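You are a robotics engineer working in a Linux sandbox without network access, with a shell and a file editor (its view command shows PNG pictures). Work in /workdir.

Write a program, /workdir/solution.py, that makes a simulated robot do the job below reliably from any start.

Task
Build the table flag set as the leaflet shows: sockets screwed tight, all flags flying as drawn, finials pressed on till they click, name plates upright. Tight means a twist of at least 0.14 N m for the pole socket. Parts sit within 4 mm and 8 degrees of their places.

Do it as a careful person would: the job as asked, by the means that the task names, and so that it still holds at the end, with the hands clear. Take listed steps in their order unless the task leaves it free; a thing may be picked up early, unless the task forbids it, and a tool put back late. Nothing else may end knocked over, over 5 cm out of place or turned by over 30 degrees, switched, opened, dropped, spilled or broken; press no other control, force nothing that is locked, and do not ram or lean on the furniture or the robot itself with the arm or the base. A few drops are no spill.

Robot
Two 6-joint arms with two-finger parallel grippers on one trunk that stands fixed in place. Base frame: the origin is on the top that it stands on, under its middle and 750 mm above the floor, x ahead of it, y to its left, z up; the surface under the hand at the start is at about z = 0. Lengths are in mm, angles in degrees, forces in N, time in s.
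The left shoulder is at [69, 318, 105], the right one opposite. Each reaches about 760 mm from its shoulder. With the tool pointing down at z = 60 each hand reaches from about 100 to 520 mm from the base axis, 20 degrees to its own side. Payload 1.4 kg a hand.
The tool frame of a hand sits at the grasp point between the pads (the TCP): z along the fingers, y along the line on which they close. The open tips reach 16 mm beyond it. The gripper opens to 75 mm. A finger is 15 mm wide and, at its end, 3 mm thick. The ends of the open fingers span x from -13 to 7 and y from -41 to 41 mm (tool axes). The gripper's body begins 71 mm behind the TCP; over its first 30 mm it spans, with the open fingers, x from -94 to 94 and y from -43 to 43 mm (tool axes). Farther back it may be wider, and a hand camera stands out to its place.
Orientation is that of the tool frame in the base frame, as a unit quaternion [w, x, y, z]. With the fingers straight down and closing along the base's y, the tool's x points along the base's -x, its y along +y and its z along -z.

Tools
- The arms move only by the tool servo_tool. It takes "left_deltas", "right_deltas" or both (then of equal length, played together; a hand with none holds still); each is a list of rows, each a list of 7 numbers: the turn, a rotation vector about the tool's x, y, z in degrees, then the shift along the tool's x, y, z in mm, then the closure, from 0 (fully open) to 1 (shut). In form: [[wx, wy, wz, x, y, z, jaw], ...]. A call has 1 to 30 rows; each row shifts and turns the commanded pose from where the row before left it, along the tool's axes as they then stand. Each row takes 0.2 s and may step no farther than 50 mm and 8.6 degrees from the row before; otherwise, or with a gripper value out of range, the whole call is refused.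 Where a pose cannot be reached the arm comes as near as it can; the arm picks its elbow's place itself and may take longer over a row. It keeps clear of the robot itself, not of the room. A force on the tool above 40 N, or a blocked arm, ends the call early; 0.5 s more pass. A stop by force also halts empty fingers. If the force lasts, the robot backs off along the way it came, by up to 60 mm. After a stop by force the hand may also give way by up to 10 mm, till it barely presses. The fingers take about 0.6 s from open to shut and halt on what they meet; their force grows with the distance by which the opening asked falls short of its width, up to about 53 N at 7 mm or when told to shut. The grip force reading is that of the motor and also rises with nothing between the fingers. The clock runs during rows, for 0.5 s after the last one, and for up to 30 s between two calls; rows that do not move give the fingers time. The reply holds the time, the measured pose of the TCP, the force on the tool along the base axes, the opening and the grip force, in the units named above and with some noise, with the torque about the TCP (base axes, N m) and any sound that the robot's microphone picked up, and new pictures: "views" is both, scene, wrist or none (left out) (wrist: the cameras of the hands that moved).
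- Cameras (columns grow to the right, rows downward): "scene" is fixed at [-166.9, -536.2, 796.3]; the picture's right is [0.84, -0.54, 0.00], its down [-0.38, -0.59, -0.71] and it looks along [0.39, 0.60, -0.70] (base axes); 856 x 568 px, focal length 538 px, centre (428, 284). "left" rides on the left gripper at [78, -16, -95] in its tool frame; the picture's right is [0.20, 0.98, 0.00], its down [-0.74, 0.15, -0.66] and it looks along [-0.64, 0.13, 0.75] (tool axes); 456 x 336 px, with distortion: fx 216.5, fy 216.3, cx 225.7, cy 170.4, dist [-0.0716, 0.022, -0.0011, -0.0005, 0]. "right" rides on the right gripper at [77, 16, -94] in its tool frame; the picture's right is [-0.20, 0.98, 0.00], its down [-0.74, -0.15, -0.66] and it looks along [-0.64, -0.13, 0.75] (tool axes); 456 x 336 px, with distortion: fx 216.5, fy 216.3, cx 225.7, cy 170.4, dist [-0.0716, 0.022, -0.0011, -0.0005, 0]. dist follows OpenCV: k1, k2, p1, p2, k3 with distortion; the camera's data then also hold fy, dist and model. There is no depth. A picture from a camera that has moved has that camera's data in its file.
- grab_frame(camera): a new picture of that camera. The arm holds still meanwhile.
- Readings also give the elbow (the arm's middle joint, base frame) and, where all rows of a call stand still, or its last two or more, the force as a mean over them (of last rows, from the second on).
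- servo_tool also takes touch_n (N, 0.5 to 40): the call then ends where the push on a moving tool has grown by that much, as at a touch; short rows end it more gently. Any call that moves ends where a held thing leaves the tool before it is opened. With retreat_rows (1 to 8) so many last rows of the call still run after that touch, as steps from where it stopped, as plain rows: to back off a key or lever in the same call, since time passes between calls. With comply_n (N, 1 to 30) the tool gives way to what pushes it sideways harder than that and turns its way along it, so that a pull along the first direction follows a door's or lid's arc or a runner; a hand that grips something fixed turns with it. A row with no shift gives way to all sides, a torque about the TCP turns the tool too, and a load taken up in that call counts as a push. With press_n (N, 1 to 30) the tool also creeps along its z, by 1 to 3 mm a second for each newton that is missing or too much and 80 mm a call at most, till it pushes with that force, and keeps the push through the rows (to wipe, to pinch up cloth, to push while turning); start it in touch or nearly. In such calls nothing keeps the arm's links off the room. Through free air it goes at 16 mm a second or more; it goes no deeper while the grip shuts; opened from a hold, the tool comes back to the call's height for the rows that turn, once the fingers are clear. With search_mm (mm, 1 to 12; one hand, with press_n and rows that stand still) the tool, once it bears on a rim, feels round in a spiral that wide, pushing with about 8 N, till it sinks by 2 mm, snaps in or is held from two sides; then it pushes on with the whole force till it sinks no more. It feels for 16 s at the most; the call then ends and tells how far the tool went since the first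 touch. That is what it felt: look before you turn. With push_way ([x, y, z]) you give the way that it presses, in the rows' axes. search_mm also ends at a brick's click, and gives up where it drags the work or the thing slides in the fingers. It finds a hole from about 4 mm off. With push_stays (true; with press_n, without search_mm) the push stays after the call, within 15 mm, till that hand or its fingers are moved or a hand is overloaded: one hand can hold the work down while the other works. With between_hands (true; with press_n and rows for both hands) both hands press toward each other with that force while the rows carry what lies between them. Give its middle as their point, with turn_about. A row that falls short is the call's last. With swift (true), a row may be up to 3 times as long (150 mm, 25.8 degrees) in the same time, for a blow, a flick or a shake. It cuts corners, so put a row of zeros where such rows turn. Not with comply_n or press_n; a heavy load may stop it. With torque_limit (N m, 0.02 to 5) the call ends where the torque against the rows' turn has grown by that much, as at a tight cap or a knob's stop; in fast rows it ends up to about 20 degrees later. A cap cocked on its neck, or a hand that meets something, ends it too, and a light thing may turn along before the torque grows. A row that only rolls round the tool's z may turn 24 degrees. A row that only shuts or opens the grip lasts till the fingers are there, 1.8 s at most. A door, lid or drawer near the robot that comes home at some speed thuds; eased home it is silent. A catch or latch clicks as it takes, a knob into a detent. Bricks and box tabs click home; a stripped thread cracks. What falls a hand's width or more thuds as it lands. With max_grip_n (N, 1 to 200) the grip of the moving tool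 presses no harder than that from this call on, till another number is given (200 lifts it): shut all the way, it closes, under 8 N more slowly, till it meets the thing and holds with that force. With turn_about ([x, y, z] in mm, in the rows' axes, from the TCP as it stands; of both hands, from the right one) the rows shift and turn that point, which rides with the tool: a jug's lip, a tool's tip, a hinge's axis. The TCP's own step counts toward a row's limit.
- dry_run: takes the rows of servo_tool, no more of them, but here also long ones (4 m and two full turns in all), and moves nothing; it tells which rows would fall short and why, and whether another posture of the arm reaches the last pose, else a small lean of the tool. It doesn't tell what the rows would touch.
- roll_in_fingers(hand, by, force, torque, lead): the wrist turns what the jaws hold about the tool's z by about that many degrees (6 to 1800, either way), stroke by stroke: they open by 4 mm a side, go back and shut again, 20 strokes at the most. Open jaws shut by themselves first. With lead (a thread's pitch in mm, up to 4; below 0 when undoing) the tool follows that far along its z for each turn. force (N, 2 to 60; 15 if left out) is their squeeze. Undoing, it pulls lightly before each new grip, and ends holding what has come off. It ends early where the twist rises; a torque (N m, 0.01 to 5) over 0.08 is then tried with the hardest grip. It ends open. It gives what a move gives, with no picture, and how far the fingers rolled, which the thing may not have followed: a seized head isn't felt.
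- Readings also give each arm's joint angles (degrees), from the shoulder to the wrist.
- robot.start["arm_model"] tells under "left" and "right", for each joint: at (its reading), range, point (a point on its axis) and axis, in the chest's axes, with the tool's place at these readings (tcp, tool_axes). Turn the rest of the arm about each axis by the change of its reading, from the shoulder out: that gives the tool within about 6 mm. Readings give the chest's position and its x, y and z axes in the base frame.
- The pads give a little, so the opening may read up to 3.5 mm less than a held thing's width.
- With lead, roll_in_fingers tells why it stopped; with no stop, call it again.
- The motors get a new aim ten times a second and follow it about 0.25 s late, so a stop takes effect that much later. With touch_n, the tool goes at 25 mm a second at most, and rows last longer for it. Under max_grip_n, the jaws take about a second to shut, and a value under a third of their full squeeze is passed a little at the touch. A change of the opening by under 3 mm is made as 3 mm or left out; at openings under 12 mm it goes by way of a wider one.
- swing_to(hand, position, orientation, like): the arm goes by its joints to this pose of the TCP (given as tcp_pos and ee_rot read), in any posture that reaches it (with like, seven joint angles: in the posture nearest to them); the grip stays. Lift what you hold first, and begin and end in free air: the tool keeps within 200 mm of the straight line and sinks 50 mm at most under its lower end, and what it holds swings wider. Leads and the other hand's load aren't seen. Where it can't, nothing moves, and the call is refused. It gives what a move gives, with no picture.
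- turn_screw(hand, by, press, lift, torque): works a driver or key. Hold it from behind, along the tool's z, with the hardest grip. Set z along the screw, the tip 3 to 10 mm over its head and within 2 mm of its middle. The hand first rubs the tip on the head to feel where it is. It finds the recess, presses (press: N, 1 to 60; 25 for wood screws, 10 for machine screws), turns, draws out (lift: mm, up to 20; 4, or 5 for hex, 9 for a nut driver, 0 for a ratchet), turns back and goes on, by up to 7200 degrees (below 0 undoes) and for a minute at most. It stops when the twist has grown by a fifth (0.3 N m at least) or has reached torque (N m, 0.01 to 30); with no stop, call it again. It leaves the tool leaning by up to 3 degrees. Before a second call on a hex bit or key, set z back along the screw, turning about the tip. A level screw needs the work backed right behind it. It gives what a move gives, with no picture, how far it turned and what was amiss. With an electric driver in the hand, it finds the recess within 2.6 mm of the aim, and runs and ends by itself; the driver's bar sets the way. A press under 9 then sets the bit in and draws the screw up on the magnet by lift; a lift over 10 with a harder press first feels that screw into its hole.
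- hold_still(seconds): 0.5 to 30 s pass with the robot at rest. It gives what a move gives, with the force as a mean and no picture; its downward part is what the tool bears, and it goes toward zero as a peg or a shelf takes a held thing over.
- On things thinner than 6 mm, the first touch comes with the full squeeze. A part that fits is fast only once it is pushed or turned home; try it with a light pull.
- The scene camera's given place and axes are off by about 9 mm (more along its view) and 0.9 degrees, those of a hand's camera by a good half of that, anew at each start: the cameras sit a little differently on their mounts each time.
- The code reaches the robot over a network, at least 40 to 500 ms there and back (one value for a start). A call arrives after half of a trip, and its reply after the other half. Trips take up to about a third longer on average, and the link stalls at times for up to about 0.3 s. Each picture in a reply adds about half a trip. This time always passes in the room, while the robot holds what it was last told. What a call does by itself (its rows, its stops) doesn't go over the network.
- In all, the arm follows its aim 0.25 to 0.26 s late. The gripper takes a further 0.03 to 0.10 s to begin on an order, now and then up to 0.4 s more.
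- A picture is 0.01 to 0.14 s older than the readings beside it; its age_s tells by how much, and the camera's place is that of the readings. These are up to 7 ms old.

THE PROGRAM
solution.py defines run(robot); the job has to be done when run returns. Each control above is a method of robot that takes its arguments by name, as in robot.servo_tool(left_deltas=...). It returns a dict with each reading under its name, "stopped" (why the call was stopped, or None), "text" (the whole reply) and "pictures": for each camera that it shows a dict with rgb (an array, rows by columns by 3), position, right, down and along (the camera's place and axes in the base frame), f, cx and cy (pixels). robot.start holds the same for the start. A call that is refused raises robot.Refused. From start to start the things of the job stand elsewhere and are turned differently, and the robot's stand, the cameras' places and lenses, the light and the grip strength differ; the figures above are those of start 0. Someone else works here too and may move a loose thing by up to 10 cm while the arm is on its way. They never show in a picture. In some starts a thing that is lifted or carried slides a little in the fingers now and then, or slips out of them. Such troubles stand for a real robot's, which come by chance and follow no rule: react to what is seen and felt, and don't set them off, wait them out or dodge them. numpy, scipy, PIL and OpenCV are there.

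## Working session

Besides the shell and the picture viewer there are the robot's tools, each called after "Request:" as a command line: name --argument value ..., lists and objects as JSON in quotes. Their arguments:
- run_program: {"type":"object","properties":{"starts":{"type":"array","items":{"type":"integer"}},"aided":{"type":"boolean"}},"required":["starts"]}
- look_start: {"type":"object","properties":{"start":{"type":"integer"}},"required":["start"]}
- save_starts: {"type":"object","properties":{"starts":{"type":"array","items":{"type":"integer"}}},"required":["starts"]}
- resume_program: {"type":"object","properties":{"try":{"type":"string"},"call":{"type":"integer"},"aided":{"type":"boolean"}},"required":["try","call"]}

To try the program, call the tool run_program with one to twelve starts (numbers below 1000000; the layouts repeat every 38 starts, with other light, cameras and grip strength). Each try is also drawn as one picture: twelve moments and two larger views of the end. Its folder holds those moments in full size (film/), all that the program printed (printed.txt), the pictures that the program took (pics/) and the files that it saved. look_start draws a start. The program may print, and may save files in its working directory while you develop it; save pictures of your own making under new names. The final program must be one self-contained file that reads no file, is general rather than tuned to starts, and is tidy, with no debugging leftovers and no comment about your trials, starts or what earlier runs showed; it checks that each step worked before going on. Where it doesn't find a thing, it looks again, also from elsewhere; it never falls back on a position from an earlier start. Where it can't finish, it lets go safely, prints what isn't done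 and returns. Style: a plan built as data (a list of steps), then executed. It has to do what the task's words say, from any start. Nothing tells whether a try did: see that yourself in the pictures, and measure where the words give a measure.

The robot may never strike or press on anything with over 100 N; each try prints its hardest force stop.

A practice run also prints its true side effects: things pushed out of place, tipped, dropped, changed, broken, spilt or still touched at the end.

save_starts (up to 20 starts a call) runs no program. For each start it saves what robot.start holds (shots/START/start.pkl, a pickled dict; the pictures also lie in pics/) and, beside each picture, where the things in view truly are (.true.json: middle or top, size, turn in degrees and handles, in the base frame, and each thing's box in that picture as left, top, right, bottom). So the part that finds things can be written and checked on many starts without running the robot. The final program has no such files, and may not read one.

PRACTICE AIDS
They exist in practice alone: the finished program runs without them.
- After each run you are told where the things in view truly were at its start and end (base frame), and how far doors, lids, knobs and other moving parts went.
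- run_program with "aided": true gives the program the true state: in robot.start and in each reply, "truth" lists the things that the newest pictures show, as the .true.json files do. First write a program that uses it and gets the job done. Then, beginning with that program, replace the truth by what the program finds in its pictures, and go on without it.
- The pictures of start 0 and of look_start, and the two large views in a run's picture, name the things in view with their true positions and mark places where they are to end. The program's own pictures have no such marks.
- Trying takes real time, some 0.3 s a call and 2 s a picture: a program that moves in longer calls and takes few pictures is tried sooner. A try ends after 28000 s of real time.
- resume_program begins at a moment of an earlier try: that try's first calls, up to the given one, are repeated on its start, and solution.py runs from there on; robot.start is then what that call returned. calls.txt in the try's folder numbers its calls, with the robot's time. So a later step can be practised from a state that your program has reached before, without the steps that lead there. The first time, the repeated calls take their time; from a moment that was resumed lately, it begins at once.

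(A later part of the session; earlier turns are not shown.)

```bash
cd /workdir; cat >> t35.py <<'E'

print()
mast=gap_to_things(np.concatenate([H,B[:,4:]],1)+(0,0,0,0),[]) 
mg=np.array([ (MAST.distance(np.concatenate([h,b[4:]])[:,:3])-np.concatenate([h,b[4:]])[:,3]).min() for h,b in zip(H,B)])
m=(mg>45)&(own>0)&(mast>0); T=FR[m,6]; y=Y[m]; ax=np.column_stack([np.full(m.sum(),60),300*S_[m]]); print(m.sum(),y.sum())
def gap(p):
    d=[]
    for x,z,r in p[:9].reshape(3,3):
        c=carry(T,[(x,0,z)])[:,0]; dz=c[:,2]-np.clip(c[:,2],p[9],p[10]); d.append(np.hypot(length(c[:,:2]-ax),dz)-r)
    return np.min(d,0)
def loss(p): return np.log1p(np.exp(np.clip(np.where(y==1,1,-1)*gap(p)/2,-30,8))).mean()
r=differential_evolution(loss,[(-70,20),(-60,20),(60,190),(-70,20),(-130,-40),(60,190),(-70,90),(-200,-90),(60,190),(-10,60),(60,260)],seed=1,maxiter=250,tol=1e-4,popsize=10)
g=gap(r.x); print(r.x,r.fun,((g<0)!=(y==1)).sum(),np.percentile(g[y==1],(50,90,95,98,100)),np.percentile(g[y==0],(0,1,5,10)))
for k in np.flatnonzero(y==1)[np.argsort(-g[y==1])][:8]: print(Q[m][k],g[k].round(),own[m][k].round(),room[m][k].round())
E
python t35.py | tail -11
```

```text
0 285 0.21 | 8 376 0.32 | 16 317 0.13 | 24 199 0.05 | 32 234 0.04 | 40 239 0.04 | 48 195 0.02 | 56 206 0.0 | 64 167 0.0 | 
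4468 284
[ -28.  -55.  129.  -58.  -57.  125.   90. -120.   66.   60.   98.] 0.18744512435222757 192 [-1. 28. 34. 42. 54.] [-19.  -3.   7.  17.]
[ 79.  22. 123.  75. -11.  17.] 54.0 20.0 7.0
[ 41.   8. 139.  61. -52.   7.] 52.0 0.0 20.0
[ 55.  22. 123.  82. -27.  -7.] 49.0 10.0 19.0
[-81.  14. 127.  73.   2. -34.] 44.0 35.0 3.0
[-68.  -2. 132.  68.   0. -47.] 42.0 55.0 16.0
[-39.  31. 125.  85.  36.  -7.] 42.0 33.0 4.0
[ 43.  15. 145.  62. -57.  56.] 41.0 64.0 2.0
[-72.  28. 121.  83. -16.  -3.] 41.0 7.0 3.0
```

```bash
cd /workdir; cat > t36.py <<'E'
from S import *
import pickle
from scipy.optimize import minimize
np.set_printoptions(precision=0,suppress=True,linewidth=170)
Q,Y,S_=pickle.load(open('v/dryq.pkl','rb'))
FR=np.array([links(shift(60,300*s),q) for q,s in zip(Q,S_)])
H=np.array([moved_balls(f[6],gripper_balls(s,30)) for f,s in zip(FR,S_)]); B=np.concatenate([moved_balls(FR[:,k],b) for k,b in enumerate(LINK_BALLS)],1)
own=gap_between(H,B[:,:12]); allb=np.concatenate([H,B[:,4:]],1)
mg=(MAST.distance(allb[...,:3].reshape(-1,3)).reshape(allb.shape[:2])-allb[...,3]).min(1); tab=(H[...,2]-H[...,3]).min(1)
m=(mg>45)&(own>0)&(tab>0); FR,y,s=FR[m],Y[m],S_[m]
def gap(p,soft=0):
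    hb=p[:24].reshape(6,4); c=np.einsum('nij,nkj->nki',FR[:,6,:3,:3],hb[None,:,:3]*np.column_stack([s*0+1,s,s*0+1])[:,None])+FR[:,6,None,:3,3]
    l0=np.einsum('nji,nkj->nki',FR[:,0,:3,:3],c-FR[:,0,None,:3,3]); l1=np.einsum('nji,nkj->nki',FR[:,1,:3,:3],c-FR[:,1,None,:3,3])
    a=length(l0-(p[24],0,p[25]))-p[26]
    b=np.hypot(length(l0[...,:2]),np.maximum(l0[...,2]-p[27],0))-p[28]
    u=np.hypot(length(l1[...,:2]),np.maximum(p[29]-l1[...,2],0))-p[30]
    w=c-np.column_stack([s*0+60,300*s,s*0])[:,None]; f=length(np.maximum(np.abs(w)-(p[31],p[32],10),0))-p[33]
    d=np.stack([a,b,u,f],-1)-hb[:,3,None]
    return (-soft*np.log(np.exp(-np.clip(d,-60,200)/soft).sum((1,2))) if soft else d.min((1,2))),d
p0=np.r_[-5,0,-5,22, -30,0,-40,40, -10,28,-75,35, -10,-28,-75,35, -70,0,-80,45, 88,-18,-107,30, 20,0,55, -60,55, 40,40, 40,100,10.]
def loss(p,t): return np.logaddexp(0,np.where(y==1,1,-1)*gap(p,t)[0]/t).mean()+2e-6*((p-p0)**2).sum()
p=p0
for t in (6,3,1.5):
    p=minimize(loss,p,args=(t,),method='L-BFGS-B',options=dict(maxiter=60,eps=1e-3)).x; g,d=gap(p)
    print(t,((g<0)!=(y==1)).sum(),y.sum(),np.percentile(g[y==1],(50,90,95,98,100)),np.percentile(g[y==0],(0,1,5,10)))
print(p[:24].reshape(6,4).tolist().__repr__()[:0],p[:24].reshape(6,4),p[24:]); 
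print(np.bincount(d[y==1].reshape(y.sum(),-1).argmin(1),minlength=24).reshape(6,4).T)
E
timeout 500 python t36.py
```

```text
6 182 287 [ 1. 11. 15. 19. 25.] [-27.   1.   9.  17.]
3 143 287 [-2.  5.  7. 10. 15.] [-37.  -1.   6.  11.]
1.5 129 287 [-3.  3.  5.  7. 13.] [-32.  -1.   5.   9.]
 [[  -8.  -33.    8.   19.]
 [ -14.   32.   -1.   26.]
 [ -12.   39.  -65.   31.]
 [  -6.  -35.  -57.   30.]
 [ -55.    1.  -64.   66.]
 [  83.  -18. -109.   28.]] [ 21.  -1.  43. -60.  36.  40.  32.  -1.  72.  43.]
[[17 17 54 43 54  3]
 [ 0  0  0  0  0  0]
 [ 0  0  0  0  0  4]
 [26 31  2  1 27  8]]
```

```bash
cd /workdir; python - <<'E'
def sub(f,a,b,n=1):
    s=open('src/'+f+'.py').read(); assert s.count(a)>=1,(f,a); open('src/'+f+'.py','w').write(s.replace(a,b) if n==0 else s.replace(a,b,n))
open('ed.py','w').write('''def sub(f,a,b):
    p='/workdir/src/'+f+'.py'; s=open(p).read(); assert s.count(a)==1,(f,s.count(a),a); open(p,'w').write(s.replace(a,b))
def between(f,a,b,new):
    """replace from the start of a up to (not including) b"""
    p='/workdir/src/'+f+'.py'; s=open(p).read(); assert s.count(a)==1,(f,s.count(a),a); i=s.index(a); j=s.index(b,i+1) if b else len(s); open(p,'w').write(s[:i]+new+s[j:])
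''')
from ed import *
sub('b_shapes','''LINK_BALLS = (''','''# The robot keeps this wider hull of a hand off its own shoulders and feet, and then falls short of the pose asked.
GUARDED_HULL = np.array([(-10, 33, 4, 23), (-10, -33, 4, 23), (-10, 37, -61, 31), (-10, -37, -61, 31), (-55, 0, -64, 66)])
GUARDED_FEET = np.array([(60, 300 * side + y, 10, 48) for side in (1, -1) for y in (-72, -36, 0, 36, 72)])
LINK_BALLS = (''')
sub('g_planning','''        gaps = np.minimum(gaps, gap_between(rough, body[:, :12]) - 4)
''','''        guarded = moved_balls(tool, GUARDED_HULL)
        gaps = np.min([gaps, gap_between(rough, body[:, :12]) - 4, gap_between(guarded, body[:, 2:3]), gap_between(guarded, GUARDED_FEET)], 0)
''')
sub('n_sockets','STUD_TOP + 3.3 - SOCKET_SEATED','STUD_TOP + 1.5 - SOCKET_SEATED')
sub('o_poles','lower(arm, POLE_SEATED, 4)','lower(arm, seat(cell, STUDS[k], POLE_SEATED), 4)')
sub('p_flags','lower(arm, COLLAR_TOP, 5,','lower(arm, seat(cell, STUDS[k], COLLAR_TOP), 5,')
sub('m_fitting','''def lower(arm, height, within, **options):
    """Slides the held part straight down till it rests at about that height."""
    top = arm.tool
''','''def lower(arm, rest, within, **options):
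    """Slides the held part straight down till it is at about the height of a pose."""
    top, height = arm.tool, rest[2, 3]
''')
sub('r_plates','if plate.pose[2, 3] > PLATE_SEATED + 1.5:','if plate.pose[2, 3] > seat(cell, SLOTS[k], PLATE_SEATED)[2, 3] + 2.5:')
E
python sm.py 033_start44 033_start45 | cut -c1-1000
```

```text
033_start44  [0 loorou0] [62@133 finpar0] [62@133 scrChisoctig0] !69 the left arm finds no free way
  [69@184 scroffsoctig0] slid !343 the socket doesn't screw onto its stud
  [345@802 scrGersoctig0] !352 the left arm finds no free way
  [352@818 scrGersoctig1] !429 the socket doesn't screw onto its stud
  [431@1011 scroffsoctig1] !848 the socket doesn't screw onto its stud
  [850@1792 scrChisoctig1] !855 the left arm finds no free way
  [855@1804 scrChisoctig2] !859 the left arm finds no free way
  [859@1814 scroffsoctig2] !1323 the socket doesn't screw onto its stud
  [1325@2665 scrGersoctig2] !1337 the socket doesn't screw onto its stud
  [1339@2696 scrGersoctig3] !1348 the socket doesn't screw onto its stud
  [1350@2715 scroffsoctig3] !1814 the socket doesn't screw onto its stud
  [1816@3562 scrChisoctig3] !1821 the left arm finds no free way
  [1821@3572 scrChisoctig4] !2096 the socket doesn't screw onto its stud
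  [2098@4200 scroffsoctig4] !2563 the socket doesn't screw onto its stud
  [2565@5042 scrGersoctig4] [2654@5322 scroffsoctig5] ? !2758 the socket doesn't show clearly
  [2758@5608 scrChisoctig5] !3189 the socket doesn't screw onto its stud
  [2758@5608 end] | ['end clock 6416.8 cpu 147 calls 3194']
033_start45  [0 loorou0] [62@153 finpar0] [62@153 scrChisoctig0] !77 the fingers missed the socket (31.3)
  [78@229 scroffsoctig0] !93 the fingers missed the socket (31.3)
  [94@280 scrGersoctig0] [172@546 scroffsoctig1] !250 the socket doesn't screw onto its stud
  [252@757 scrChisoctig1] [367@1095 scroffsoctig2] [433@1320 staChipolsoc0] [468@1410 staoffpolsoc0] [499@1491 staGerpolsoc0] [535@1590 flyGerfla0] slid [571@1694 flyofffla0] !587 the fingers missed the office flag (22.0)
  [588@1744 flyChifla0] !603 the fingers missed the Chinese flag (72.2)
  [604@1787 flyChifla1] !617 the fingers missed the Chinese flag (72.2)
  [618@1826 flyofffla1] ? !676 the office flag is not in its seat
  [676@2009 flyofffla2] !690 the right arm finds no free way
  [691@2052 flyofffla3] !691 the right arm finds no free way !692 the right arm finds no free way
  [692@2056 flyofffla4] !692 the right arm finds no free way
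  [693@2061 flyofffla5] !693 the right arm finds no free way !694 the right arm finds no free way
  [693@2061 end] !695 the right arm finds no free way | ['end clock 2077.7 cpu 93 calls 697']
```

```bash
cd /workdir; python build.py; ./seg.sh 033_start44 62 12; ./seg.sh 033_start44 69 24 | cut -c1-120; ./seg.sh 033_start44 345 8
```

```text
== ck 62 clock 133 cpu 11 next 0 find the parts
## find the parts 0
== ck 62 clock 133 cpu 34 next 0 screw the China socket tight
## screw the China socket tight 0
socket scores 0.88 0.94 (known 0.63 0.60), 2.2 mm from where it was, lean 102
socket scores 0.83 0.92 (known 0.55 0.53), 2.5 mm from where it was, lean 102
move: left cost 14.0 w 17.3 grasp at [-11.9 -3.19 32.31] tilt 75 goal [290. -20. 5.61] lean 22
TROUBLE at call 69 []
screw the China socket tight: the left arm finds no free way
== ck 69 clock 184 cpu 43 next 0 screw the office socket tight
## screw the office socket tight 0
the left arm finds no free way
== ck 69 clock 184 cpu 43 next 0 screw the office socket tight
## screw the office socket tight 0
the left arm finds no free way
socket scores 0.70 0.90 (known 0.70 0.90), 1.5 mm from where it was, lean 101
move: left cost 10.9 w 17.3 grasp at [-11.92 0. 29.9 ] tilt 68 goal [290. -20. 4.03] lean 15
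confirmed 0.87 0.97 [ 0.17 0.02 -0.1 0.48 -1.47 -0.25]
pick miss [ 1.1 -4.51 5.9 -0.81 0.99 -0.25]
the socket has slid in the fingers (0.35)
in hand: width 15.8 support 0.95 n 155 [ 2.14 -0.34 -9.19 0.25 -1.3 -0.34] [0.33 0.17 0.07 0.28 0.55 0.9 ]
move: left cost 4.7 w 17.3 grasp at [-18.17 0.33 34.73] tilt 65 goal [290. -20. 4.03] lean 15
in hand: width 15.8 support 0.95 n 155 [-0.05 -0.09 -0.12 0.15 -0.05 -0. ] [0.31 0.2 0.07 0.27 0.53 0.88]
set down miss [-0.76 1.73 -1.51 0.06 0.01 -0.15]
socket scores 0.79 0.96 (known 0.79 0.96), 3.0 mm from where it was, lean 0
move: left cost 0.1 w 17.3 grasp at [ 2.52 -1.46 32. ] tilt 0 goal [252.05 128.59 23.37] lean 0
confirmed 0.61 0.96 [ 0.15 -0.6 0.05 0. 0. 1.92]
pick miss [-1.1 1.58 -1.04 0.14 0.22 0.16]
in hand: width 17.6 support 0.92 n 172 [-1.95 -0.26 0.28 -0.24 -0.43 -0.16] [0.24 0.08 0.32 0.19 0.27 0.9 ]
move: left cost 0.0 w 17.3 grasp at [ 0.8 -0.73 29.26] tilt 1 goal [252.05 128.59 23.37] lean 0
in hand: width 17.6 support 0.83 n 171 [ 0.28 0.07 -0.32 -0.16 0.17 -0.23] [0.24 0.08 0.34 0.21 0.28 0.91]
base seen 0.73 0.89 [1.08 0.58 0.28] [0.23 0. 0.03]
in hand: width 17.6 support 0.80 n 171 [-0.04 -0.07 0.08 0.05 -0.13 0.37] [0.25 0.09 0.34 0.22 0.28 0.91]
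base seen 0.72 0.90 [0.54 0.26 0.08] [-0. -0.01 -0.02]
peck [0. 0.] above [-0.06 -0.24 1.7 ] reached [-0.99 0.62 -9.21] [-0.99 0.62 -9.21] [0. 0.3 2.9]
pushed to [-0.91 0.95 24.91]
== ck 345 clock 802 cpu 58 next 0 screw the Germany socket tight
## screw the Germany socket tight 0
the left arm was stopped: stopped in row 10 (left hand): the arm was blocked (arm near the robot's body); the commanded pose is now the measured one
socket scores 0.82 0.95 (known 0.82 0.95), 0.9 mm from where it was, lean 101
move: left cost 13.9 w 17.3 grasp at [-11.9 -3.19 28.31] tilt 75 goal [290. -20. 6.9] lean 28
TROUBLE at call 352 ['stops so far: 1']
screw the Germany socket tight: the left arm finds no free way
== ck 352 clock 818 cpu 65 next 0 screw the Germany socket tight
```

```bash
cd /workdir; cat > off.py <<'E'
# off.load(run, ck) -> the cell as checkpointed, without a robot
import S,pickle,time
from S import *
np.set_printoptions(precision=1,suppress=True,linewidth=170)
def _named():
    out={}
    for k,v in vars(S).items():
        if isinstance(v,type) and v.__module__=='S' or isinstance(v,(Kind,Thing,Grips)): out[k]=v
        elif isinstance(v,(tuple,list)) and v and isinstance(v[0],(Kind,Thing,Grips)): out.update({f'{k}{i}':x for i,x in enumerate(v)})
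    return out
def load(run,ck):
    named=_named(); named['robot']=None
    class U(pickle.Unpickler):
        def persistent_load(s,k): return named[k]
    with open(f'/workdir/runs/{run}/ck_{ck:04d}.pkl','rb') as f:
        pickle.load(f); cell,state=U(f).load()
    cell.busy=None
    return cell
E
cat > t37.py <<'E'
from off import *
for run,ck,k in(('033_start44',69,0),('033_start44',352,2),('033_start44',855,0)):
    cell=load(run,ck)
    for s in cell.loose(SOCKET):
        s.pose=squared_up(s.pose); e=socket_errand(cell,s,k); t=time.time(); m=next_move(cell,e,s,2)
        if not m: print('none',s.pose[:3,3]); continue
        arm=m.arm; q=arm.solve(s.pose@m.grasp@shift(z=-APPROACH)); out=[]
        for w in (75,m.grips.opening):
            sp=cell.space(arm,arm.hand(w)); t=time.time(); r=sp.route(arm.joints,q); out.append((w,sp.clearance(np.array([arm.joints,q])).round(1),r and len(r),round(time.time()-t,1)))
        print(s.pose[:3,3],round(lean(s.pose)),arm.name,round(m.cost,1),q,out)
E
python t37.py
```

```text
[184.1 303.7  14.5] 101 left 10.7 [-42.7   2.4 128.   72.3 -13.1  30.8] [(75, array([14.6, 24.8]), None, 1.5), (31, array([10.7, 25.4]), 2, 0.9)]
[446.5 299.9  20.5] 110 left 19.4 [-0.  24.  90.6 49.3  0.6  2.2] [(75, array([14.6, 30. ]), 3, 1.1), (31, array([10.7, 17. ]), None, 1.1)]
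[216.9 371.   16.2] 102 left 14.0 [-26.4  -0.8 132.5  63.9 -26.6  30.3] [(75, array([14.6,  7.8]), None, 1.4), (31, array([10.7, 25.5]), None, 1.4)]
[446.5 299.9  20.5] 110 left 19.4 [-0.  24.  90.6 49.3  0.6  2.2] [(75, array([14.4, 30. ]), None, 1.1), (31, array([16.2, 17. ]), None, 1.1)]
[217.2 371.1  15.3] 101 left 13.9 [-25.7  -2.  133.5  63.5 -26.7  31.2] [(75, array([14.4, 18. ]), None, 1.4), (31, array([16.2, 24.6]), None, 1.4)]
[217.2 370.4  15.9] 101 left 13.9 [-25.7  -1.9 133.1  63.7 -26.6  30.9] [(75, array([15.8, 18.2]), None, 1.3), (31, array([17.5, 24.6]), None, 1.4)]
```

```bash
cd /workdir; cp src/g_planning.py v/g_old.py; python - <<'E'
from ed import *
between('g_planning','    def route(self, start, goal):',None,'''    def route(self, start, goal, margin=TRAVEL_MARGIN):
        """Postures through which the arm gets from start to goal in straight lines of its joints, or None."""
        arm, ends = self.arm, np.array([start, goal])
        end_tools, end_gaps = arm.frames(ends)[:, 6], self.clearance(ends)

        def advance(a, b):
            """How far the way from one posture to another is free."""
            line = np.linspace(a, b, int(np.abs(a - b).max() / 1.6) + 3)
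            for first in range(0, len(line), 24):
                tools = arm.frames(line[first:first + 24])[:, 6]
                away = length(tools[:, None, :3, 3] - end_tools[:, :3, 3]) + 50 * length(tools[:, None, :3, Z] - end_tools[:, :3, Z])
                tight = self.clearance(line[first:first + 24]) < np.minimum(margin, (end_gaps - 1.5 + 0.12 * away).min(1))
                if tight.any():
                    return line[int(0.8 * (first + tight.argmax()))]
            return b

        def grow(tree, target):
            chain = tree[length((np.array([chain[-1] for chain in tree]) - target) * JOINT_WEIGHTS).argmin()]
            longer = chain + [advance(chain[-1], target)]
            tree += [longer] * int(np.abs(longer[-1] - chain[-1]).max() > 2)
            return longer

        def shortened(chain):
            last = next((k for k in range(len(chain) - 1, 1, -1) if advance(chain[0], chain[k]) is chain[k]), 1)
            return [chain[last]] + (shortened(chain[last:]) if last < len(chain) - 1 else [])

        if advance(start, goal) is goal:
            return [goal]
        rng, trees, routes = np.random.default_rng(0), ([[start]], [[goal]]), []
        for count in range(900):
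            own, other = trees[count % 2], trees[1 - count % 2]
            root = own[rng.integers(len(own)) * (count >= 2 * len(RETREATS))][-1]
            if count < 2 * len(RETREATS) or rng.random() < 0.4:
                tool, (back, up) = arm.frames(root)[6], RETREATS[count // 2 % len(RETREATS)]
                target = arm.solve(nudge(tool, np.r_[up * UP - back * tool[:3, Z], 0, 0, 0] + rng.normal(size=6) * (count > 30) * (15, 15, 15, 8, 8, 8)))
            else:
                target = root + rng.choice([0, 0.5]) * (ends.mean(0) - root) + rng.normal(size=6) * rng.choice([8, 16, 30]) - (0, 10, 0, 5, 0, 0)
            if np.isfinite(target).all():
                one = grow(own, np.clip(target, JOINT_LOW + arm.build.zero + 3, JOINT_HIGH + arm.build.zero - 3))
                two = grow(other, one[-1])
                if two[-1] is one[-1]:
                    routes.append(shortened((one + two[-2::-1])[::1 - count % 2 * 2]))
            if len(routes) * count > 60:
                break
        if not routes and margin > 8:
            return self.route(start, goal, margin - 3.5)
        return min(routes, key=lambda stops: (length(np.diff([start] + stops, axis=0) * JOINT_WEIGHTS) + 25).sum(), default=None)
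''')
sub('g_planning','''JOINT_WEIGHTS =''','''RETREATS = ((0, 35), (40, 0), (0, 80), (40, 60), (90, 0), (0, 140), (90, 120))  # back along the fingers, and up
JOINT_WEIGHTS =''')
E
python build.py; cat > t38.py <<'E'
from off import *
import re
src=open('v/g_old.py').read(); ns=dict(vars(S)); exec(src,ns); old=ns['Space'].route
res=[]
rng=np.random.default_rng(0)
for run,ck,k in(('033_start44',69,0),('033_start44',352,2),('033_start45',571,0),('033_start41',380,1),('033_start45',172,1)):
    cell=load(run,ck); qs={a.name:[a.joints,mirrored(PARKED,a.side)] for a in cell.arms}
    for s,g in [(s,SOCKET_GRIPS) for s in cell.loose(SOCKET)]+[(s,FINIAL_GRIPS) for s in cell.loose(FINIAL)]+[(s,POLE_GRIPS) for s in cell.loose(POLE)]:
        for arm in cell.arms:
            gs,cs=pick_options(cell,arm,s,g,35)
            for j in rng.integers(len(gs),size=2) if len(gs) else []: qs[arm.name].append(arm.solve(s.pose@gs[j]@shift(z=-APPROACH)))
    for arm in cell.arms:
        Q=qs[arm.name]; sp=cell.space(arm,arm.hand(31))
        for _ in range(8 if len(Q)>3 else 0):
            i,j=rng.choice(len(Q),2,replace=False); row=[]
            for f in (old,Space.route):
                t=time.time(); r=f(sp,Q[i],Q[j]); row+=[(length(np.diff([Q[i]]+r,axis=0)*JOINT_WEIGHTS)).sum() if r else np.nan,len(r or []),time.time()-t]
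            res.append(row)
res=np.array(res); print(len(res),'fail',np.isnan(res[:,[0,3]]).sum(0)); ok=~np.isnan(res).any(1); print(res[ok].mean(0).round(2).tolist(),res[:,[2,5]].max(0)); print(res[~ok])
E
python t38.py; python t37.py
```

```text
80 fail [6 0]
[114.8, 1.68, 0.05, 124.46, 1.82, 0.08] [1.7 2.5]
[[  nan   0.    1.1 139.3   4.    0.3]
 [  nan   0.    1.7 373.3   3.    0.3]
 [  nan   0.    0.7  93.7   3.    0.1]
 [  nan   0.    1.   94.8   3.    2.5]
 [  nan   0.    0.6 290.6   3.    1.1]
 [  nan   0.    1.2  95.5   3.    2. ]]
[184.1 303.7  14.5] 101 left 10.7 [-42.7   2.4 128.   72.3 -13.1  30.8] [(75, array([14.6, 24.8]), 4, 0.3), (31, array([10.7, 25.4]), 3, 0.3)]
[446.5 299.9  20.5] 110 left 19.4 [-0.  24.  90.6 49.3  0.6  2.2] [(75, array([14.6, 30. ]), 3, 0.2), (31, array([10.7, 17. ]), 3, 0.2)]
[216.9 371.   16.2] 102 left 14.0 [-26.4  -0.8 132.5  63.9 -26.6  30.3] [(75, array([14.6,  7.8]), 3, 0.3), (31, array([10.7, 25.5]), 3, 0.3)]
[446.5 299.9  20.5] 110 left 19.4 [-0.  24.  90.6 49.3  0.6  2.2] [(75, array([14.4, 30. ]), 3, 0.2), (31, array([16.2, 17. ]), 2, 0.2)]
[217.2 371.1  15.3] 101 left 13.9 [-25.7  -2.  133.5  63.5 -26.7  31.2] [(75, array([14.4, 18. ]), 5, 0.3), (31, array([16.2, 24.6]), 3, 0.2)]
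[217.2 370.4  15.9] 101 left 13.9 [-25.7  -1.9 133.1  63.7 -26.6  30.9] [(75, array([15.8, 18.2]), 4, 0.4), (31, array([17.5, 24.6]), 3, 0.3)]
```

```bash
cd /workdir; ./seg.sh 033_start45 571 48 | cut -c1-135; python - <<'E'
from tt import *
track('033_start45','office flag',540,700); track('033_start45','chinese',540,700); track('033_start45','flag pole',600,700,(330,-100,300))
E
```

```text
== ck 571 clock 1694 cpu 69 next 0 fly the office flag
## fly the office flag 0
office flag scores 0.48 0.62 (known 0.48 0.62), 6.8 mm from where it was, lean 90
office flag scores 0.60 0.72 (known 0.53 0.60), 7.5 mm from where it was, lean 90
move: right cost 8.6 w 14.6 grasp at [-4.37 13.46 32.07] tilt 80 goal [ 322.68 -157.53 119.6 ] lean 0
confirmed 0.92 0.89 [ 0.08 0.31 -0.19 -0.15 -0.26 -0.13]
pick miss [-0.29 0.16 0.62 0.12 -0.03 0.18]
TROUBLE at call 587 []
fly the office flag: the fingers missed the office flag (22.0)
== ck 588 clock 1744 cpu 71 next 0 fly the China flag
## fly the China flag 0
Chinese flag scores 0.77 0.83 (known 0.62 0.64), 6.8 mm from where it was, lean 91
Chinese flag scores 0.82 0.84 (known 0.76 0.73), 6.7 mm from where it was, lean 91
move: right cost 20.3 w 60 grasp at [ 8.19 8.84 30. ] tilt 90 goal [ 218.28 -330.71 7.76] lean 90
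confirmed 0.78 0.79 [ 0.09 0.16 0.83 -0.19 -0.09 0.06]
pick miss [ 1.36 3.91 6.18 0.03 -0.06 0.46]
TROUBLE at call 603 []
fly the China flag: the fingers missed the Chinese flag (72.2)
== ck 604 clock 1787 cpu 72 next 0 fly the China flag
## fly the China flag 1
Chinese flag scores 0.78 0.81 (known 0.78 0.81), 4.1 mm from where it was, lean 89
move: right cost 18.7 w 60 grasp at [ 8.19 8.84 30. ] tilt 90 goal [ 218.28 -330.71 7.76] lean 90
confirmed 0.70 0.65 [-0.81 0.11 1.1 -0.33 0.38 0.04]
pick miss [-0.95 2.38 2.97 0.19 0.43 0.52]
TROUBLE at call 617 []
fly the China flag: the fingers missed the Chinese flag (72.2)
== ck 618 clock 1826 cpu 73 next 0 fly the office flag
## fly the office flag 1
office flag scores 0.82 0.84 (known 0.82 0.84), 3.6 mm from where it was, lean 91
move: right cost 8.9 w 14.6 grasp at [-4.37 13.46 32.07] tilt 80 goal [ 322.68 -157.53 119.6 ] lean 0
confirmed 0.92 0.89 [ 0.58 -0.21 0.27 -0.36 -0.43 -0. ]
pick miss [-0.28 -0.45 2.01 -0.1 0.05 0.21]
in hand: width 13.3 support 0.79 n 223 [ 0.06 0.11 1.94 0.24 -0.39 -1.29] [0.48 0.1 0.14 0.12 0.27 0.26]
move: right cost 2.3 w 14.6 grasp at [-5.49 15.31 29.85] tilt 79 goal [ 322.68 -157.53 119.6 ] lean 0
flag yaw -49.999999999999986 14.6 22
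in hand: width 13.3 support 0.84 n 222 [ 0.17 -0.09 -0.34 0.41 0.52 0.58] [0.44 0.1 0.13 0.13 0.28 0.24]
no camera gets to see the place
top seen 0.80 n 96 [0.84 0.56 0.84] [0.73 0.91 0.22] from foot [ 3.01 0.91 -4.68]
side view 0.66 n 248 [0.62 2.36 1.45] way [-0.31 0.8 0.52]
in hand: width 13.3 support 0.80 n 421 [-0.18 0.11 0. -0.25 -1.17 -0.56] [0.2 0.08 0.09 0.08 0.13 0.09]
top seen 0.87 n 174 [3.96 4.27 0.96] [0.29 0.36 0.13] from foot [ 6.72 4.8 -3.72]
peck [0. 0.] above [-0.59 0.09 3.43] reached [ 0.07 0.14 -11.53] [ 0.07 0.14 -11.53] [ 1.7 -0.2 2.7]
lower 65.8668356617473 [0. 0. 0. 0. 0. 0.] [ 1.7 -0.2 2.7] 18.1 13.3
lower 41.242345518141605 [ -1.25 1.01 -24.49 -0.11 0.74 0.2 ] [ 2.5 -1.8 1.8] 6.8 13.6
lower 17.2323168536918 [ -0.19 -1.51 -48.53 -0.07 0.63 -0.32] [2.9 1.2 2.9] 7.0 13.6
lower -3.832167007072897 [ -2.3 0.95 -69.68 0.23 0.56 0.3 ] [-0.9 -2.5 4.2] 6.8 13.6
flag seen 0.04 0.20 [ -0.07 0.46 0.44 1.56 -1.14 116.66]
flag seen 0.04 0.17 [ 0.08 0.21 0.33 -0.55 -0.82 129.8 ]
540 (92, -460, 4, 45, 90); 590 (93, -457, 4, 44, 90); 631 (96, -457, 42, 43, 90); 634 (285, -136, 233, 128, 1); 636 (285, -137, 232, 128, 1); 649 (285, -49, 8, 104, 90); 690 (286, -50, 48, 106, 90); 691 (286, -49, 48, 106, 90); 692 (286, -49, 49, 106, 90); 695 (287, -49, 49, 106, 90); 
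540 (446, -571, 8, 90, 91); 606 (448, -570, 8, 92, 91); 620 (449, -570, 8, 92, 91); 
606 (203, -166, 115, 87, 2) (322, -174, 115, -71, 0) (415, -172, 115, 102, 0); 649 (203, -166, 115, 87, 2) (384, -303, 7, 125, 92) (415, -172, 115, 102, 0); 
```

```bash
cd /workdir; python t31.py 033_start45 578 660 16
```

```text
(no output)
```

View /workdir/v/a.png

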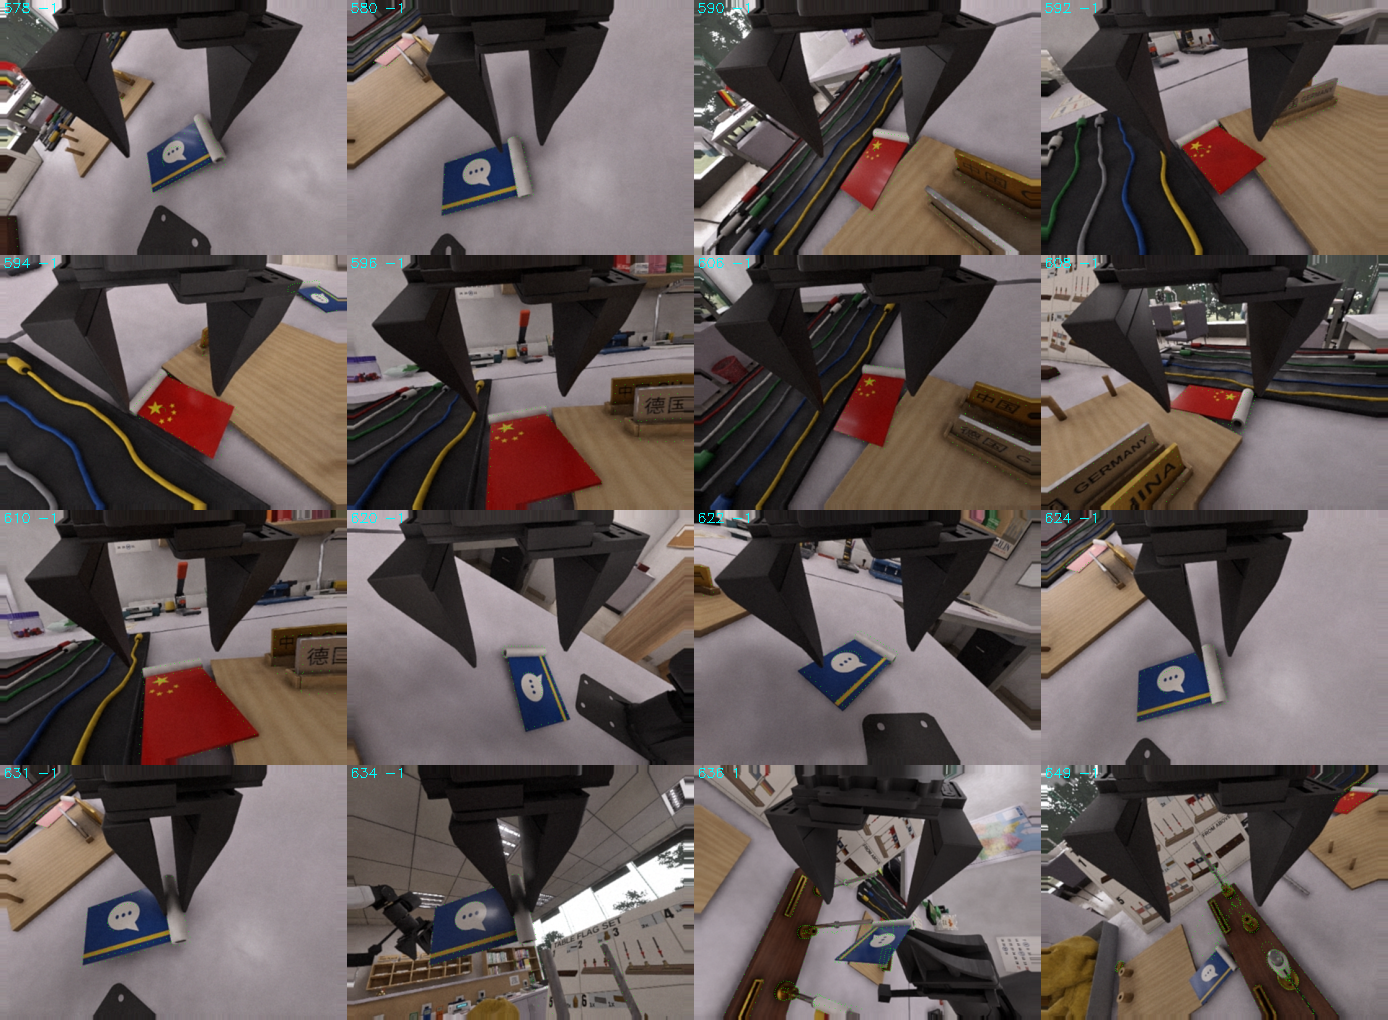

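```bash
cd /workdir; python - <<'E'
from cl import *
L=load('033_start45')
for n in range(636,650):
    name,k,r=L[n-1]; h='left' if 'left_deltas' in k else 'right'; print(n,h[0],len(k.get(h+'_deltas',[])),r[h+'_tcp_pos'],r[h+'_gripper_width'],r[h+'_wrist_force'],r.get('heard') or '')
from vv import *
v=vload('033_start45',636); f=[t for t in v.things if 'office' in t.kind.name][0]
ims=[shot(v,f.pose[:3,3],45,500,[t for t in v.things if t.kind is POLE or t is f])]
v=vload('033_start45',634); ims.append(shot(v,f.pose[:3,3],45,500,[t for t in v.things if t.kind is POLE or 'office' in t.kind.name]))
cv2.imwrite('v/a.png',mont(ims,2))
E
ls runs/033_start45 | head -30 | tr '\n' ' '
```

```text
636 l 1 [304.3, -82.3, 253.8] 74.7 [-5.6, 3.2, -2.8] 
637 l 17 [283.8, 416.5, 335.1] 74.7 [2.4, -1.1, 4.0] 
638 r 9 [326.9, -176.3, 216.4] 13.3 [1.4, -0.8, 2.1] 
639 r 9 [327.7, -177.1, 218.1] 13.3 [2.5, -0.1, 2.5] 
640 r 9 [325.3, -176.9, 216.4] 13.3 [3.1, -1.5, 2.6] 
641 r 9 [327.2, -177.0, 217.9] 13.3 [1.7, -2.2, 1.9] 
642 r 6 [326.6, -176.8, 202.4] 13.3 [1.7, -0.2, 2.7] 
643 r 8 [324.2, -175.6, 178.9] 13.6 [2.5, -1.8, 1.8] 
644 r 8 [325.0, -178.5, 155.2] 13.6 [2.9, 1.2, 2.9] 
645 r 7 [322.2, -175.1, 134.0] 13.6 [-0.9, -2.5, 4.2] 
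646 r 2 [322.3, -175.4, 133.6] 21.7 [-0.3, -1.3, 3.1] 
647 r 7 [300.7, -207.9, 143.1] 21.7 [-0.3, 4.9, -4.6] 
648 r 17 [252.5, -162.0, 217.7] 75.0 [-2.2, -1.0, -3.0] 
649 r 1 [252.5, -161.9, 217.7] 75.0 [-2.4, -1.5, -4.0] 
calls.txt ck_0062.pkl ck_0078.pkl ck_0094.pkl ck_0172.pkl ck_0252.pkl ck_0367.pkl ck_0433.pkl ck_0468.pkl ck_0499.pkl ck_0535.pkl ck_0571.pkl ck_0588.pkl ck_0604.pkl ck_0618.pkl ck_0676.pkl ck_0691.pkl ck_0692.pkl ck_0693.pkl film film.png log.pkl pics printed.txt solution.py views 
```

View /workdir/v/a.png

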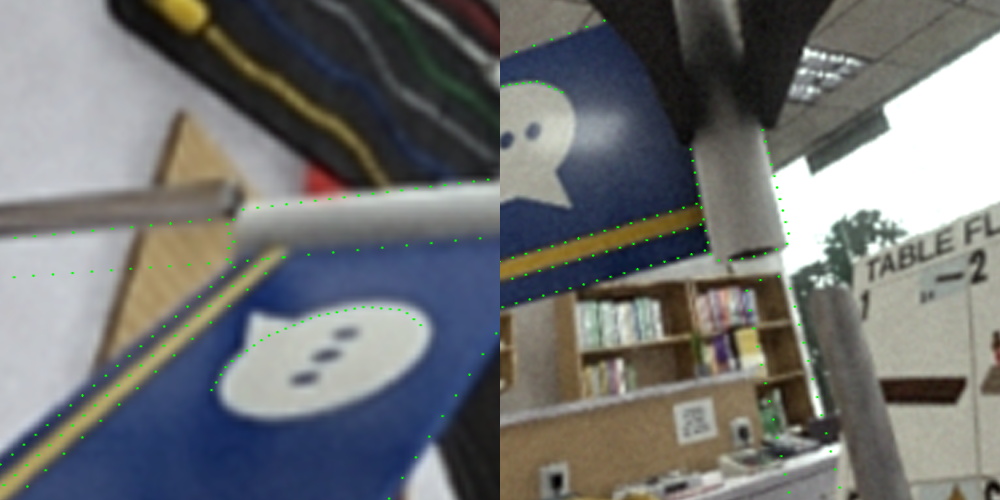

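```bash
cd /workdir; cat > path.py <<'E'
# path.py run ck viewcall lo hi : least gaps of the commanded path to the things as believed at a view
from off import *
import off,sys
from cl import load as calls_of
from vv import vload
def paths(run,lo,hi):
    cmd={}
    for n,(name,k,r) in enumerate(calls_of(run),1):
        for h,side in SIDES.items():
            if name=='swing_to' and k['hand']==h: cmd[h]=pose(Rotation.from_quat(np.roll(k['orientation'],-1)).as_matrix(),k['position'])
            elif h+'_deltas' in k and h in cmd:
                T=[]
                for row in k[h+'_deltas']: cmd[h]=cmd[h]@twist(np.r_[row[3:6],row[:3]]); T.append(cmd[h])
                if lo<=n<=hi: yield n,h,np.array(T),r
if __name__=='__main__':
    run=sys.argv[1]; ck,vc,lo,hi=map(int,sys.argv[2:6]); cell=off.load(run,ck); things=[Thing(next(k for k in vars(S).values() if isinstance(k,Kind) and k.name==t.kind.name) if 'flag' not in t.kind.name and 'plate' not in t.kind.name else t.kind,t.pose) for t in vload(run,vc).things]
    for n,h,T,r in paths(run,lo,hi):
        arm=cell.arms[h=='right']; q=arm.build.true_joints(solve_joints(arm.stated_root,T),0); tools=arm.frames(q)[:,6]
        balls=np.concatenate([moved_balls(tools,gripper_balls(arm.side,r[h+'_gripper_width'])),arm.body(q)],1); out=[]
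        for t in things:
            d=(t.distance(balls[...,:3].reshape(-1,3)).reshape(balls.shape[:2])-balls[...,3]).min(1)
            if d.min()<20: out.append(f'{t.kind.name}{t.pose[:2,3].round()} {d.round().astype(int).tolist()}')
        print(n,h,*out)
E
python path.py 033_start45 676 649 637 648 | sed -n '1p;10,12p' | cut -c1-420; python path.py 033_start45 676 636 637 637 | cut -c1-400
```

```text
637 left
646 right office flag[ 323. -158.] [-2, -2] pole[ 323. -158.] [6, 6]
647 right office flag[ 323. -158.] [1, 4, 10, 17, 23, 27, 28] pole[ 323. -158.] [4, 7, 13, 20, 27, 30, 31]
648 right office flag[ 323. -158.] [41, 36, 31, 26, 21, 16, 17, 18, 17, 18, 22, 28, 33, 39, 44, 47, 48]
637 left
```

```bash
cd /workdir; grep -n "^ *63[5-9]\|^ *64[0-2]" runs/033_start45/calls.txt | cut -c1-120; cat > solution.py <<'E'
import pickle,sys
sys.path.insert(0,'/workdir')
def run(robot):
    L=[c for c in pickle.load(open('/workdir/runs/033_start45/log.pkl','rb'))['calls'] if c[0]!='dry_run']
    def tell(n,r):
        T=r.get('truth') or []
        if not isinstance(T,list): T=sum([v if isinstance(v,list) else v['things'] for v in T.values()],[])
        print(n,r['right_tcp_pos'],r.get('heard') or '',sorted({(t['name'][:6],*map(int,t['centre']),int(t['yaw']),int(t['tilt'])) for t in T if 'yaw' in t and ('office' in t['name'] or t['name']=='flag pole' and 250<t['centre'][0]<400)}))
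    for n in range(637,650):
        name,k,_=L[n-1]; k=dict(k); k['views']='both'
        key=[a for a in k if 'deltas' in a][0]; rows=k[key]
        for part in ([rows] if n!=648 else [rows[:4],rows[4:8],rows[8:12],rows[12:]]):
            tell(n,robot.servo_tool(**{**k,key:part}))
E
```

```text
635:635 1877.0 s servo_tool
636:636 1878.1 s servo_tool
637:637 1882.7 s servo_tool
638:638 1885.6 s servo_tool
639:639 1888.3 s servo_tool
640:640 1891.0 s servo_tool
641:641 1893.7 s servo_tool
642:642 1895.8 s servo_tool
```

Request:
resume_program --try "033_start45" --call 636 --aided true

```text
start 45: the program ran to its end; ended at 1921 s after 16 calls; force stops 0; side effects: none; picture: runs/035_start45/film.png
truly, at the start (base frame, mm): flag set base middle [281.0, -149.0, 17.0], turned 178.0 degrees; flag pole middle [288.0, 165.0, 87.0], turned -90.0 degrees; chinese table flag middle [446.0, -571.0, 8.0], turned 90.0 degrees; flag pole middle [348.0, 165.0, 87.0], turned -90.0 degrees; office flag middle [92.0, -460.0, 4.0], turned 45.0 degrees; flag pole middle [408.0, 165.0, 87.0], turned -90.0 degrees; german table flag middle [320.0, -466.0, 37.0], turned 66.0 degrees; china name plate middle [315.0, -578.0, 25.0], turned -15.0 degrees; germany name plate middle [323.0, -544.0, 25.0], turned -15.0 degrees; pole socket middle [243.0, -8.0, 17.0], turned -166.0 degrees; finial middle [441.0, 198.0, 17.0], turned -19.0 degrees; pole socket middle [348.0, 25.0, 27.0], turned -90.0 degrees; finial middle [228.0, 166.0, 8.0], turned -61.0 degrees; pole socket middle [441.0, -43.0, 12.0], turned -84.0 degrees; finial middle [202.0, 60.0, 8.0], turned -1.0 degrees; yellow t-shirt middle [484.0, 354.0, 50.0], its own corners (two of the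 hem, then the upper outer ends) [[526.0, 449.0, 6.0], [508.0, 420.0, 6.0], [445.0, 451.0, 34.0], [458.0, 449.0, 8.0]], the middle of its top edge [462.0, 296.0, 84.0], 12% lying open
truly, at the end (base frame, mm): flag set base middle [281.0, -150.0, 17.0], turned 178.0 degrees; flag pole middle [415.0, -172.0, 115.0], turned 102.0 degrees; chinese table flag middle [449.0, -570.0, 8.0], turned 92.0 degrees; flag pole middle [384.0, -287.0, 7.0], turned -94.0 degrees; office flag middle [301.0, -45.0, 8.0], turned 117.0 degrees; flag pole middle [203.0, -166.0, 115.0], turned 87.0 degrees; german table flag middle [160.0, -165.0, 146.0], turned 178.0 degrees; china name plate middle [314.0, -577.0, 25.0], turned -15.0 degrees; germany name plate middle [323.0, -543.0, 25.0], turned -15.0 degrees; pole socket middle [415.0, -172.0, 41.0], turned -129.0 degrees; finial middle [437.0, 197.0, 16.0], turned -80.0 degrees; pole socket middle [205.0, -165.0, 41.0], turned -97.0 degrees; pole socket middle [310.0, -169.0, 41.0], turned -39.0 degrees; finial middle [202.0, 60.0, 8.0], turned -1.0 degrees; pole board middle [346.0, 95.0, 18.0], turned -90.0 degrees; yellow t-shirt middle [484.0, 354.0, 50.0], its own corners (two of the hem, then the upper outer ends) [[526.0, 449.0, 6.0], [508.0, 420.0, 6.0], [445.0, 451.0, 34.0], [458.0, 449.0, 8.0]], the middle of its top edge [462.0, 296.0, 84.0], 12% lying open
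637 [319.8, -181.7, 217.7]  [('flag p', 322, -174, 115, -71, 0), ('office', 285, -137, 232, 128, 1)]
638 [326.8, -176.2, 216.6]  [('flag p', 322, -174, 115, -71, 0), ('office', 292, -131, 231, 128, 0)]
639 [328.2, -177.2, 217.2]  [('flag p', 322, -174, 115, -71, 0), ('office', 294, -132, 231, 128, 0)]
640 [326.7, -178.3, 217.0]  [('flag p', 322, -174, 115, -71, 0), ('office', 292, -133, 231, 128, 0)]
641 [327.3, -176.8, 217.4]  [('flag p', 322, -174, 115, -71, 0), ('office', 293, -132, 231, 128, 1)]
642 [326.0, -176.8, 202.5]  [('flag p', 396, -232, 7, 75, 89), ('office', 292, -132, 216, 128, 1)]
643 [324.3, -175.5, 178.9]  [('flag p', 384, -287, 7, -94, 92), ('office', 291, -131, 193, 128, 0)]
644 [324.6, -178.4, 153.2]  [('flag p', 384, -287, 7, -94, 92), ('office', 291, -133, 167, 128, 1)]
645 [322.4, -176.0, 133.5]  [('flag p', 384, -287, 7, -94, 92), ('office', 290, -132, 147, 128, 0)]
646 [322.5, -175.4, 132.5]  [('flag p', 384, -287, 7, -94, 92), ('office', 301, -45, 8, 117, 90)]
647 [300.8, -207.8, 142.4]  [('flag p', 384, -287, 7, -94, 92), ('office', 301, -45, 8, 117, 90)]
648 [298.6, -195.6, 157.0]  [('flag p', 384, -287, 7, -94, 92), ('office', 301, -45, 8, 117, 90)]
648 [289.9, -179.5, 175.7]  [('flag p', 384, -287, 7, -94, 92), ('office', 301, -45, 8, 117, 90)]
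648 [271.6, -167.6, 196.5]  [('flag p', 384, -287, 7, -94, 92), ('office', 301, -45, 8, 117, 90)]
648 [252.3, -162.0, 218.1]  [('flag p', 384, -287, 7, -94, 92), ('office', 301, -45, 8, 117, 90)]
649 [252.3, -162.0, 218.1]  [('flag p', 384, -287, 7, -94, 92), ('office', 301, -45, 8, 117, 90)]
```

```bash
cd /workdir; ./seg.sh 033_start45 468 21 | cut -c1-135; python t31.py 033_start45 484 500 4
```

```text
== ck 468 clock 1410 cpu 60 next 0 stand the office pole in its socket
## stand the office pole in its socket 0
pole scores 0.93 0.93 (known 0.93 0.93), 1.8 mm from where it was, lean 0
move: left cost 0.8 w 7.7 grasp at [ 4.76 -8.24 51.52] tilt 60 goal [ 322.66 -156.89 36.89] lean 0
confirmed 0.92 0.92 [-0. 0.09 -0.84 -0.03 0.03 -1.28]
pick miss [-0.25 -1.01 -1.38 -0.08 0.32 -0.16]
in hand: width 7.1 support 0.97 n 22 [-0.07 0.11 1.13 -0.05 -0.24 0. ] [1.09 0.25 0.44 0.47 2.2 1. ]
move: left cost 0.0 w 7.7 grasp at [ 4.44 -7.47 48.41] tilt 60 goal [ 322.66 -156.89 36.89] lean 0
in hand: width 7.1 support 0.88 n 22 [-0.12 -0.01 -0.34 -0.05 0.41 -0. ] [1.1 0.25 0.43 0.49 2.22 1. ]
base seen 0.34 0.76 [ 5.1 -2.14 0.31] [-0.15 -0.06 -0.24]
in hand: width 7.1 support 0.75 n 24 [ 0.4 -0.09 -0.93 0.09 0.97 -0.03] [0.75 0.25 0.43 0.49 2.14 1. ]
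base seen 0.27 0.66 [ 0.79 -0.2 -0.74] [-0.07 -0.1 0.36]
peck [0. 0.] above [-0.91 0.23 4.37] reached [-2.16 3.22 -2.51] [-4.02 3.1 -7.76] [ 1.6 -2.2 1. ]
lower 16.72664931700792 [0. 0. 0. 0. 0. 0.] [ 1.6 -2.2 1. ] 39.5 7.1
lower -2.0108505358006283 [ 0.51 0.14 -18.7 0.21 0.12 0.17] [ 0.2 -0.1 2.8] 39.4 7.1
base seen 0.40 0.54 [ 0.35 -1.2 -0.01] [ 0.29 0.08 -0.32]
seat support 0.86
in seat? pole -1.8329932359927028 [-2.28 0.7 -1.94]
== ck 499 clock 1491 cpu 62 next 0 stand the Germany pole in its socket
## stand the Germany pole in its socket 0
pole scores 0.95 0.95 (known 0.95 0.95), 3.9 mm from where it was, lean 0
```

View /workdir/v/a.png

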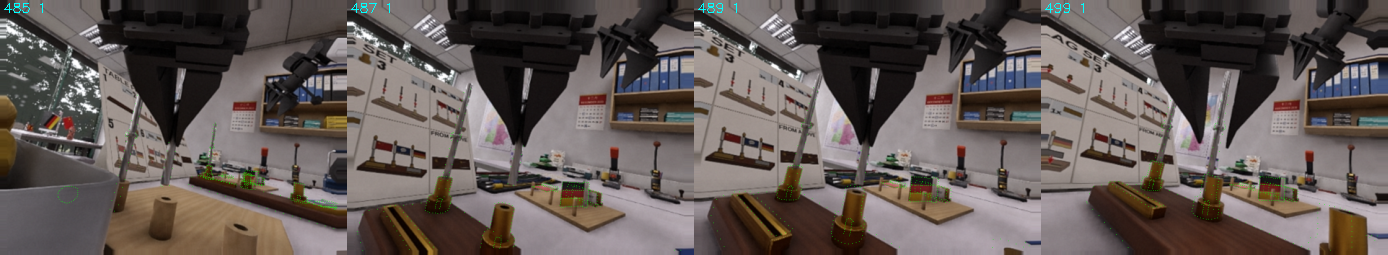

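```bash
cd /workdir; cat src/c_colours.py; cat > ortho.py <<'E'
from vv import *
def ortho(views,z=3,step=2.,lo=(0,-760),hi=(700,760)):
    P=np.dstack(np.broadcast_arrays(*np.meshgrid(np.arange(hi[0],lo[0],-step),np.arange(hi[1],lo[1],-step),indexing='ij'),float(z)))
    tot=0;w=1e-6
    for v in views:
        px=v.pixels(P); k=(sample(v.open,px)/255.)*(200/(length(P-v.camera[:3,3])))**6
        tot=tot+sample(v.rgb,px)*v.gains*k[...,None]; w=w+k
    return np.clip(tot/w[...,None]*1.2,0,255).astype(np.uint8)[...,::-1]
if __name__=='__main__':
    from off import load
    ims=[]
    for run in sys.argv[1:]:
        import glob; ck=sorted(glob.glob(f'/workdir/runs/{run}/ck_*.pkl'))
        vs=[vload(run,c) for c in calls(run)[:28]]
        ims.append(ortho(vs,step=3))
    cv2.imwrite('v/a.png',mont(ims,2))
E
python - <<'E'
import cv2,glob,numpy as np
from mont import mont
ims=[]
for s in (40,41,42,43,44,45):
    f=sorted(glob.glob(f'/workdir/runs/033_start{s}/film/*'))[0]; im=cv2.imread(f); ims.append(cv2.resize(im,(520,int(520*im.shape[0]/im.shape[1])),interpolation=cv2.INTER_AREA))
cv2.imwrite('/workdir/v/a.png',mont(ims,3))
E
```

```text
# ---------------------------------------------------------------- colours

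def ramp(value, none, full):
    return np.clip((value - none) / (full - none), 0, 1)


# For each material: its shares of green and blue, and its brightest channel where the table's is 150.
# Each range is given as (too low, low enough, high enough, too high).
ANY = (-2, -1, 998, 999)
COLOURS = {
    "grip": (ANY, (0.2, 0.26, 0.42, 0.48), (-2, -1, 60, 95)),
    "black": (ANY, (0.15, 0.21, 0.4, 0.46), (-2, -1, 50, 75)),
    "brass": ((0.285, 0.315, 0.42, 0.45), (-2, -1, 0.165, 0.215), (15, 30, 998, 999)),
    "wood": ((0.318, 0.333, 0.362, 0.378), (0.18, 0.21, 0.275, 0.305), (45, 75, 998, 999)),
    "mahogany": ((0.25, 0.275, 0.312, 0.328), (0.13, 0.17, 0.26, 0.295), (20, 35, 125, 160)),
    "red": ((-2, -1, 0.225, 0.27), (-2, -1, 0.25, 0.29), (25, 45, 998, 999)),
    "blue": ((0.22, 0.25, 0.34, 0.37), (0.38, 0.44, 998, 999), (25, 45, 998, 999)),
    "pale": ((0.305, 0.322, 0.35, 0.365), (0.265, 0.3, 0.36, 0.39), (55, 85, 998, 999)),
}


def likeness(rgb, colour):
    """How well balanced RGB values go with a material, from 0 to 1."""
    red, green, blue = (rgb[..., k] + 1 for k in range(3))
    total, result = red + green + blue, 1
    for value, (none, low, high, over) in zip((green / total, blue / total, np.maximum(np.maximum(red, green), blue)), COLOURS[colour]):
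        result = result * ramp(value, none, low) * ramp(value, over, high)
    return result
```

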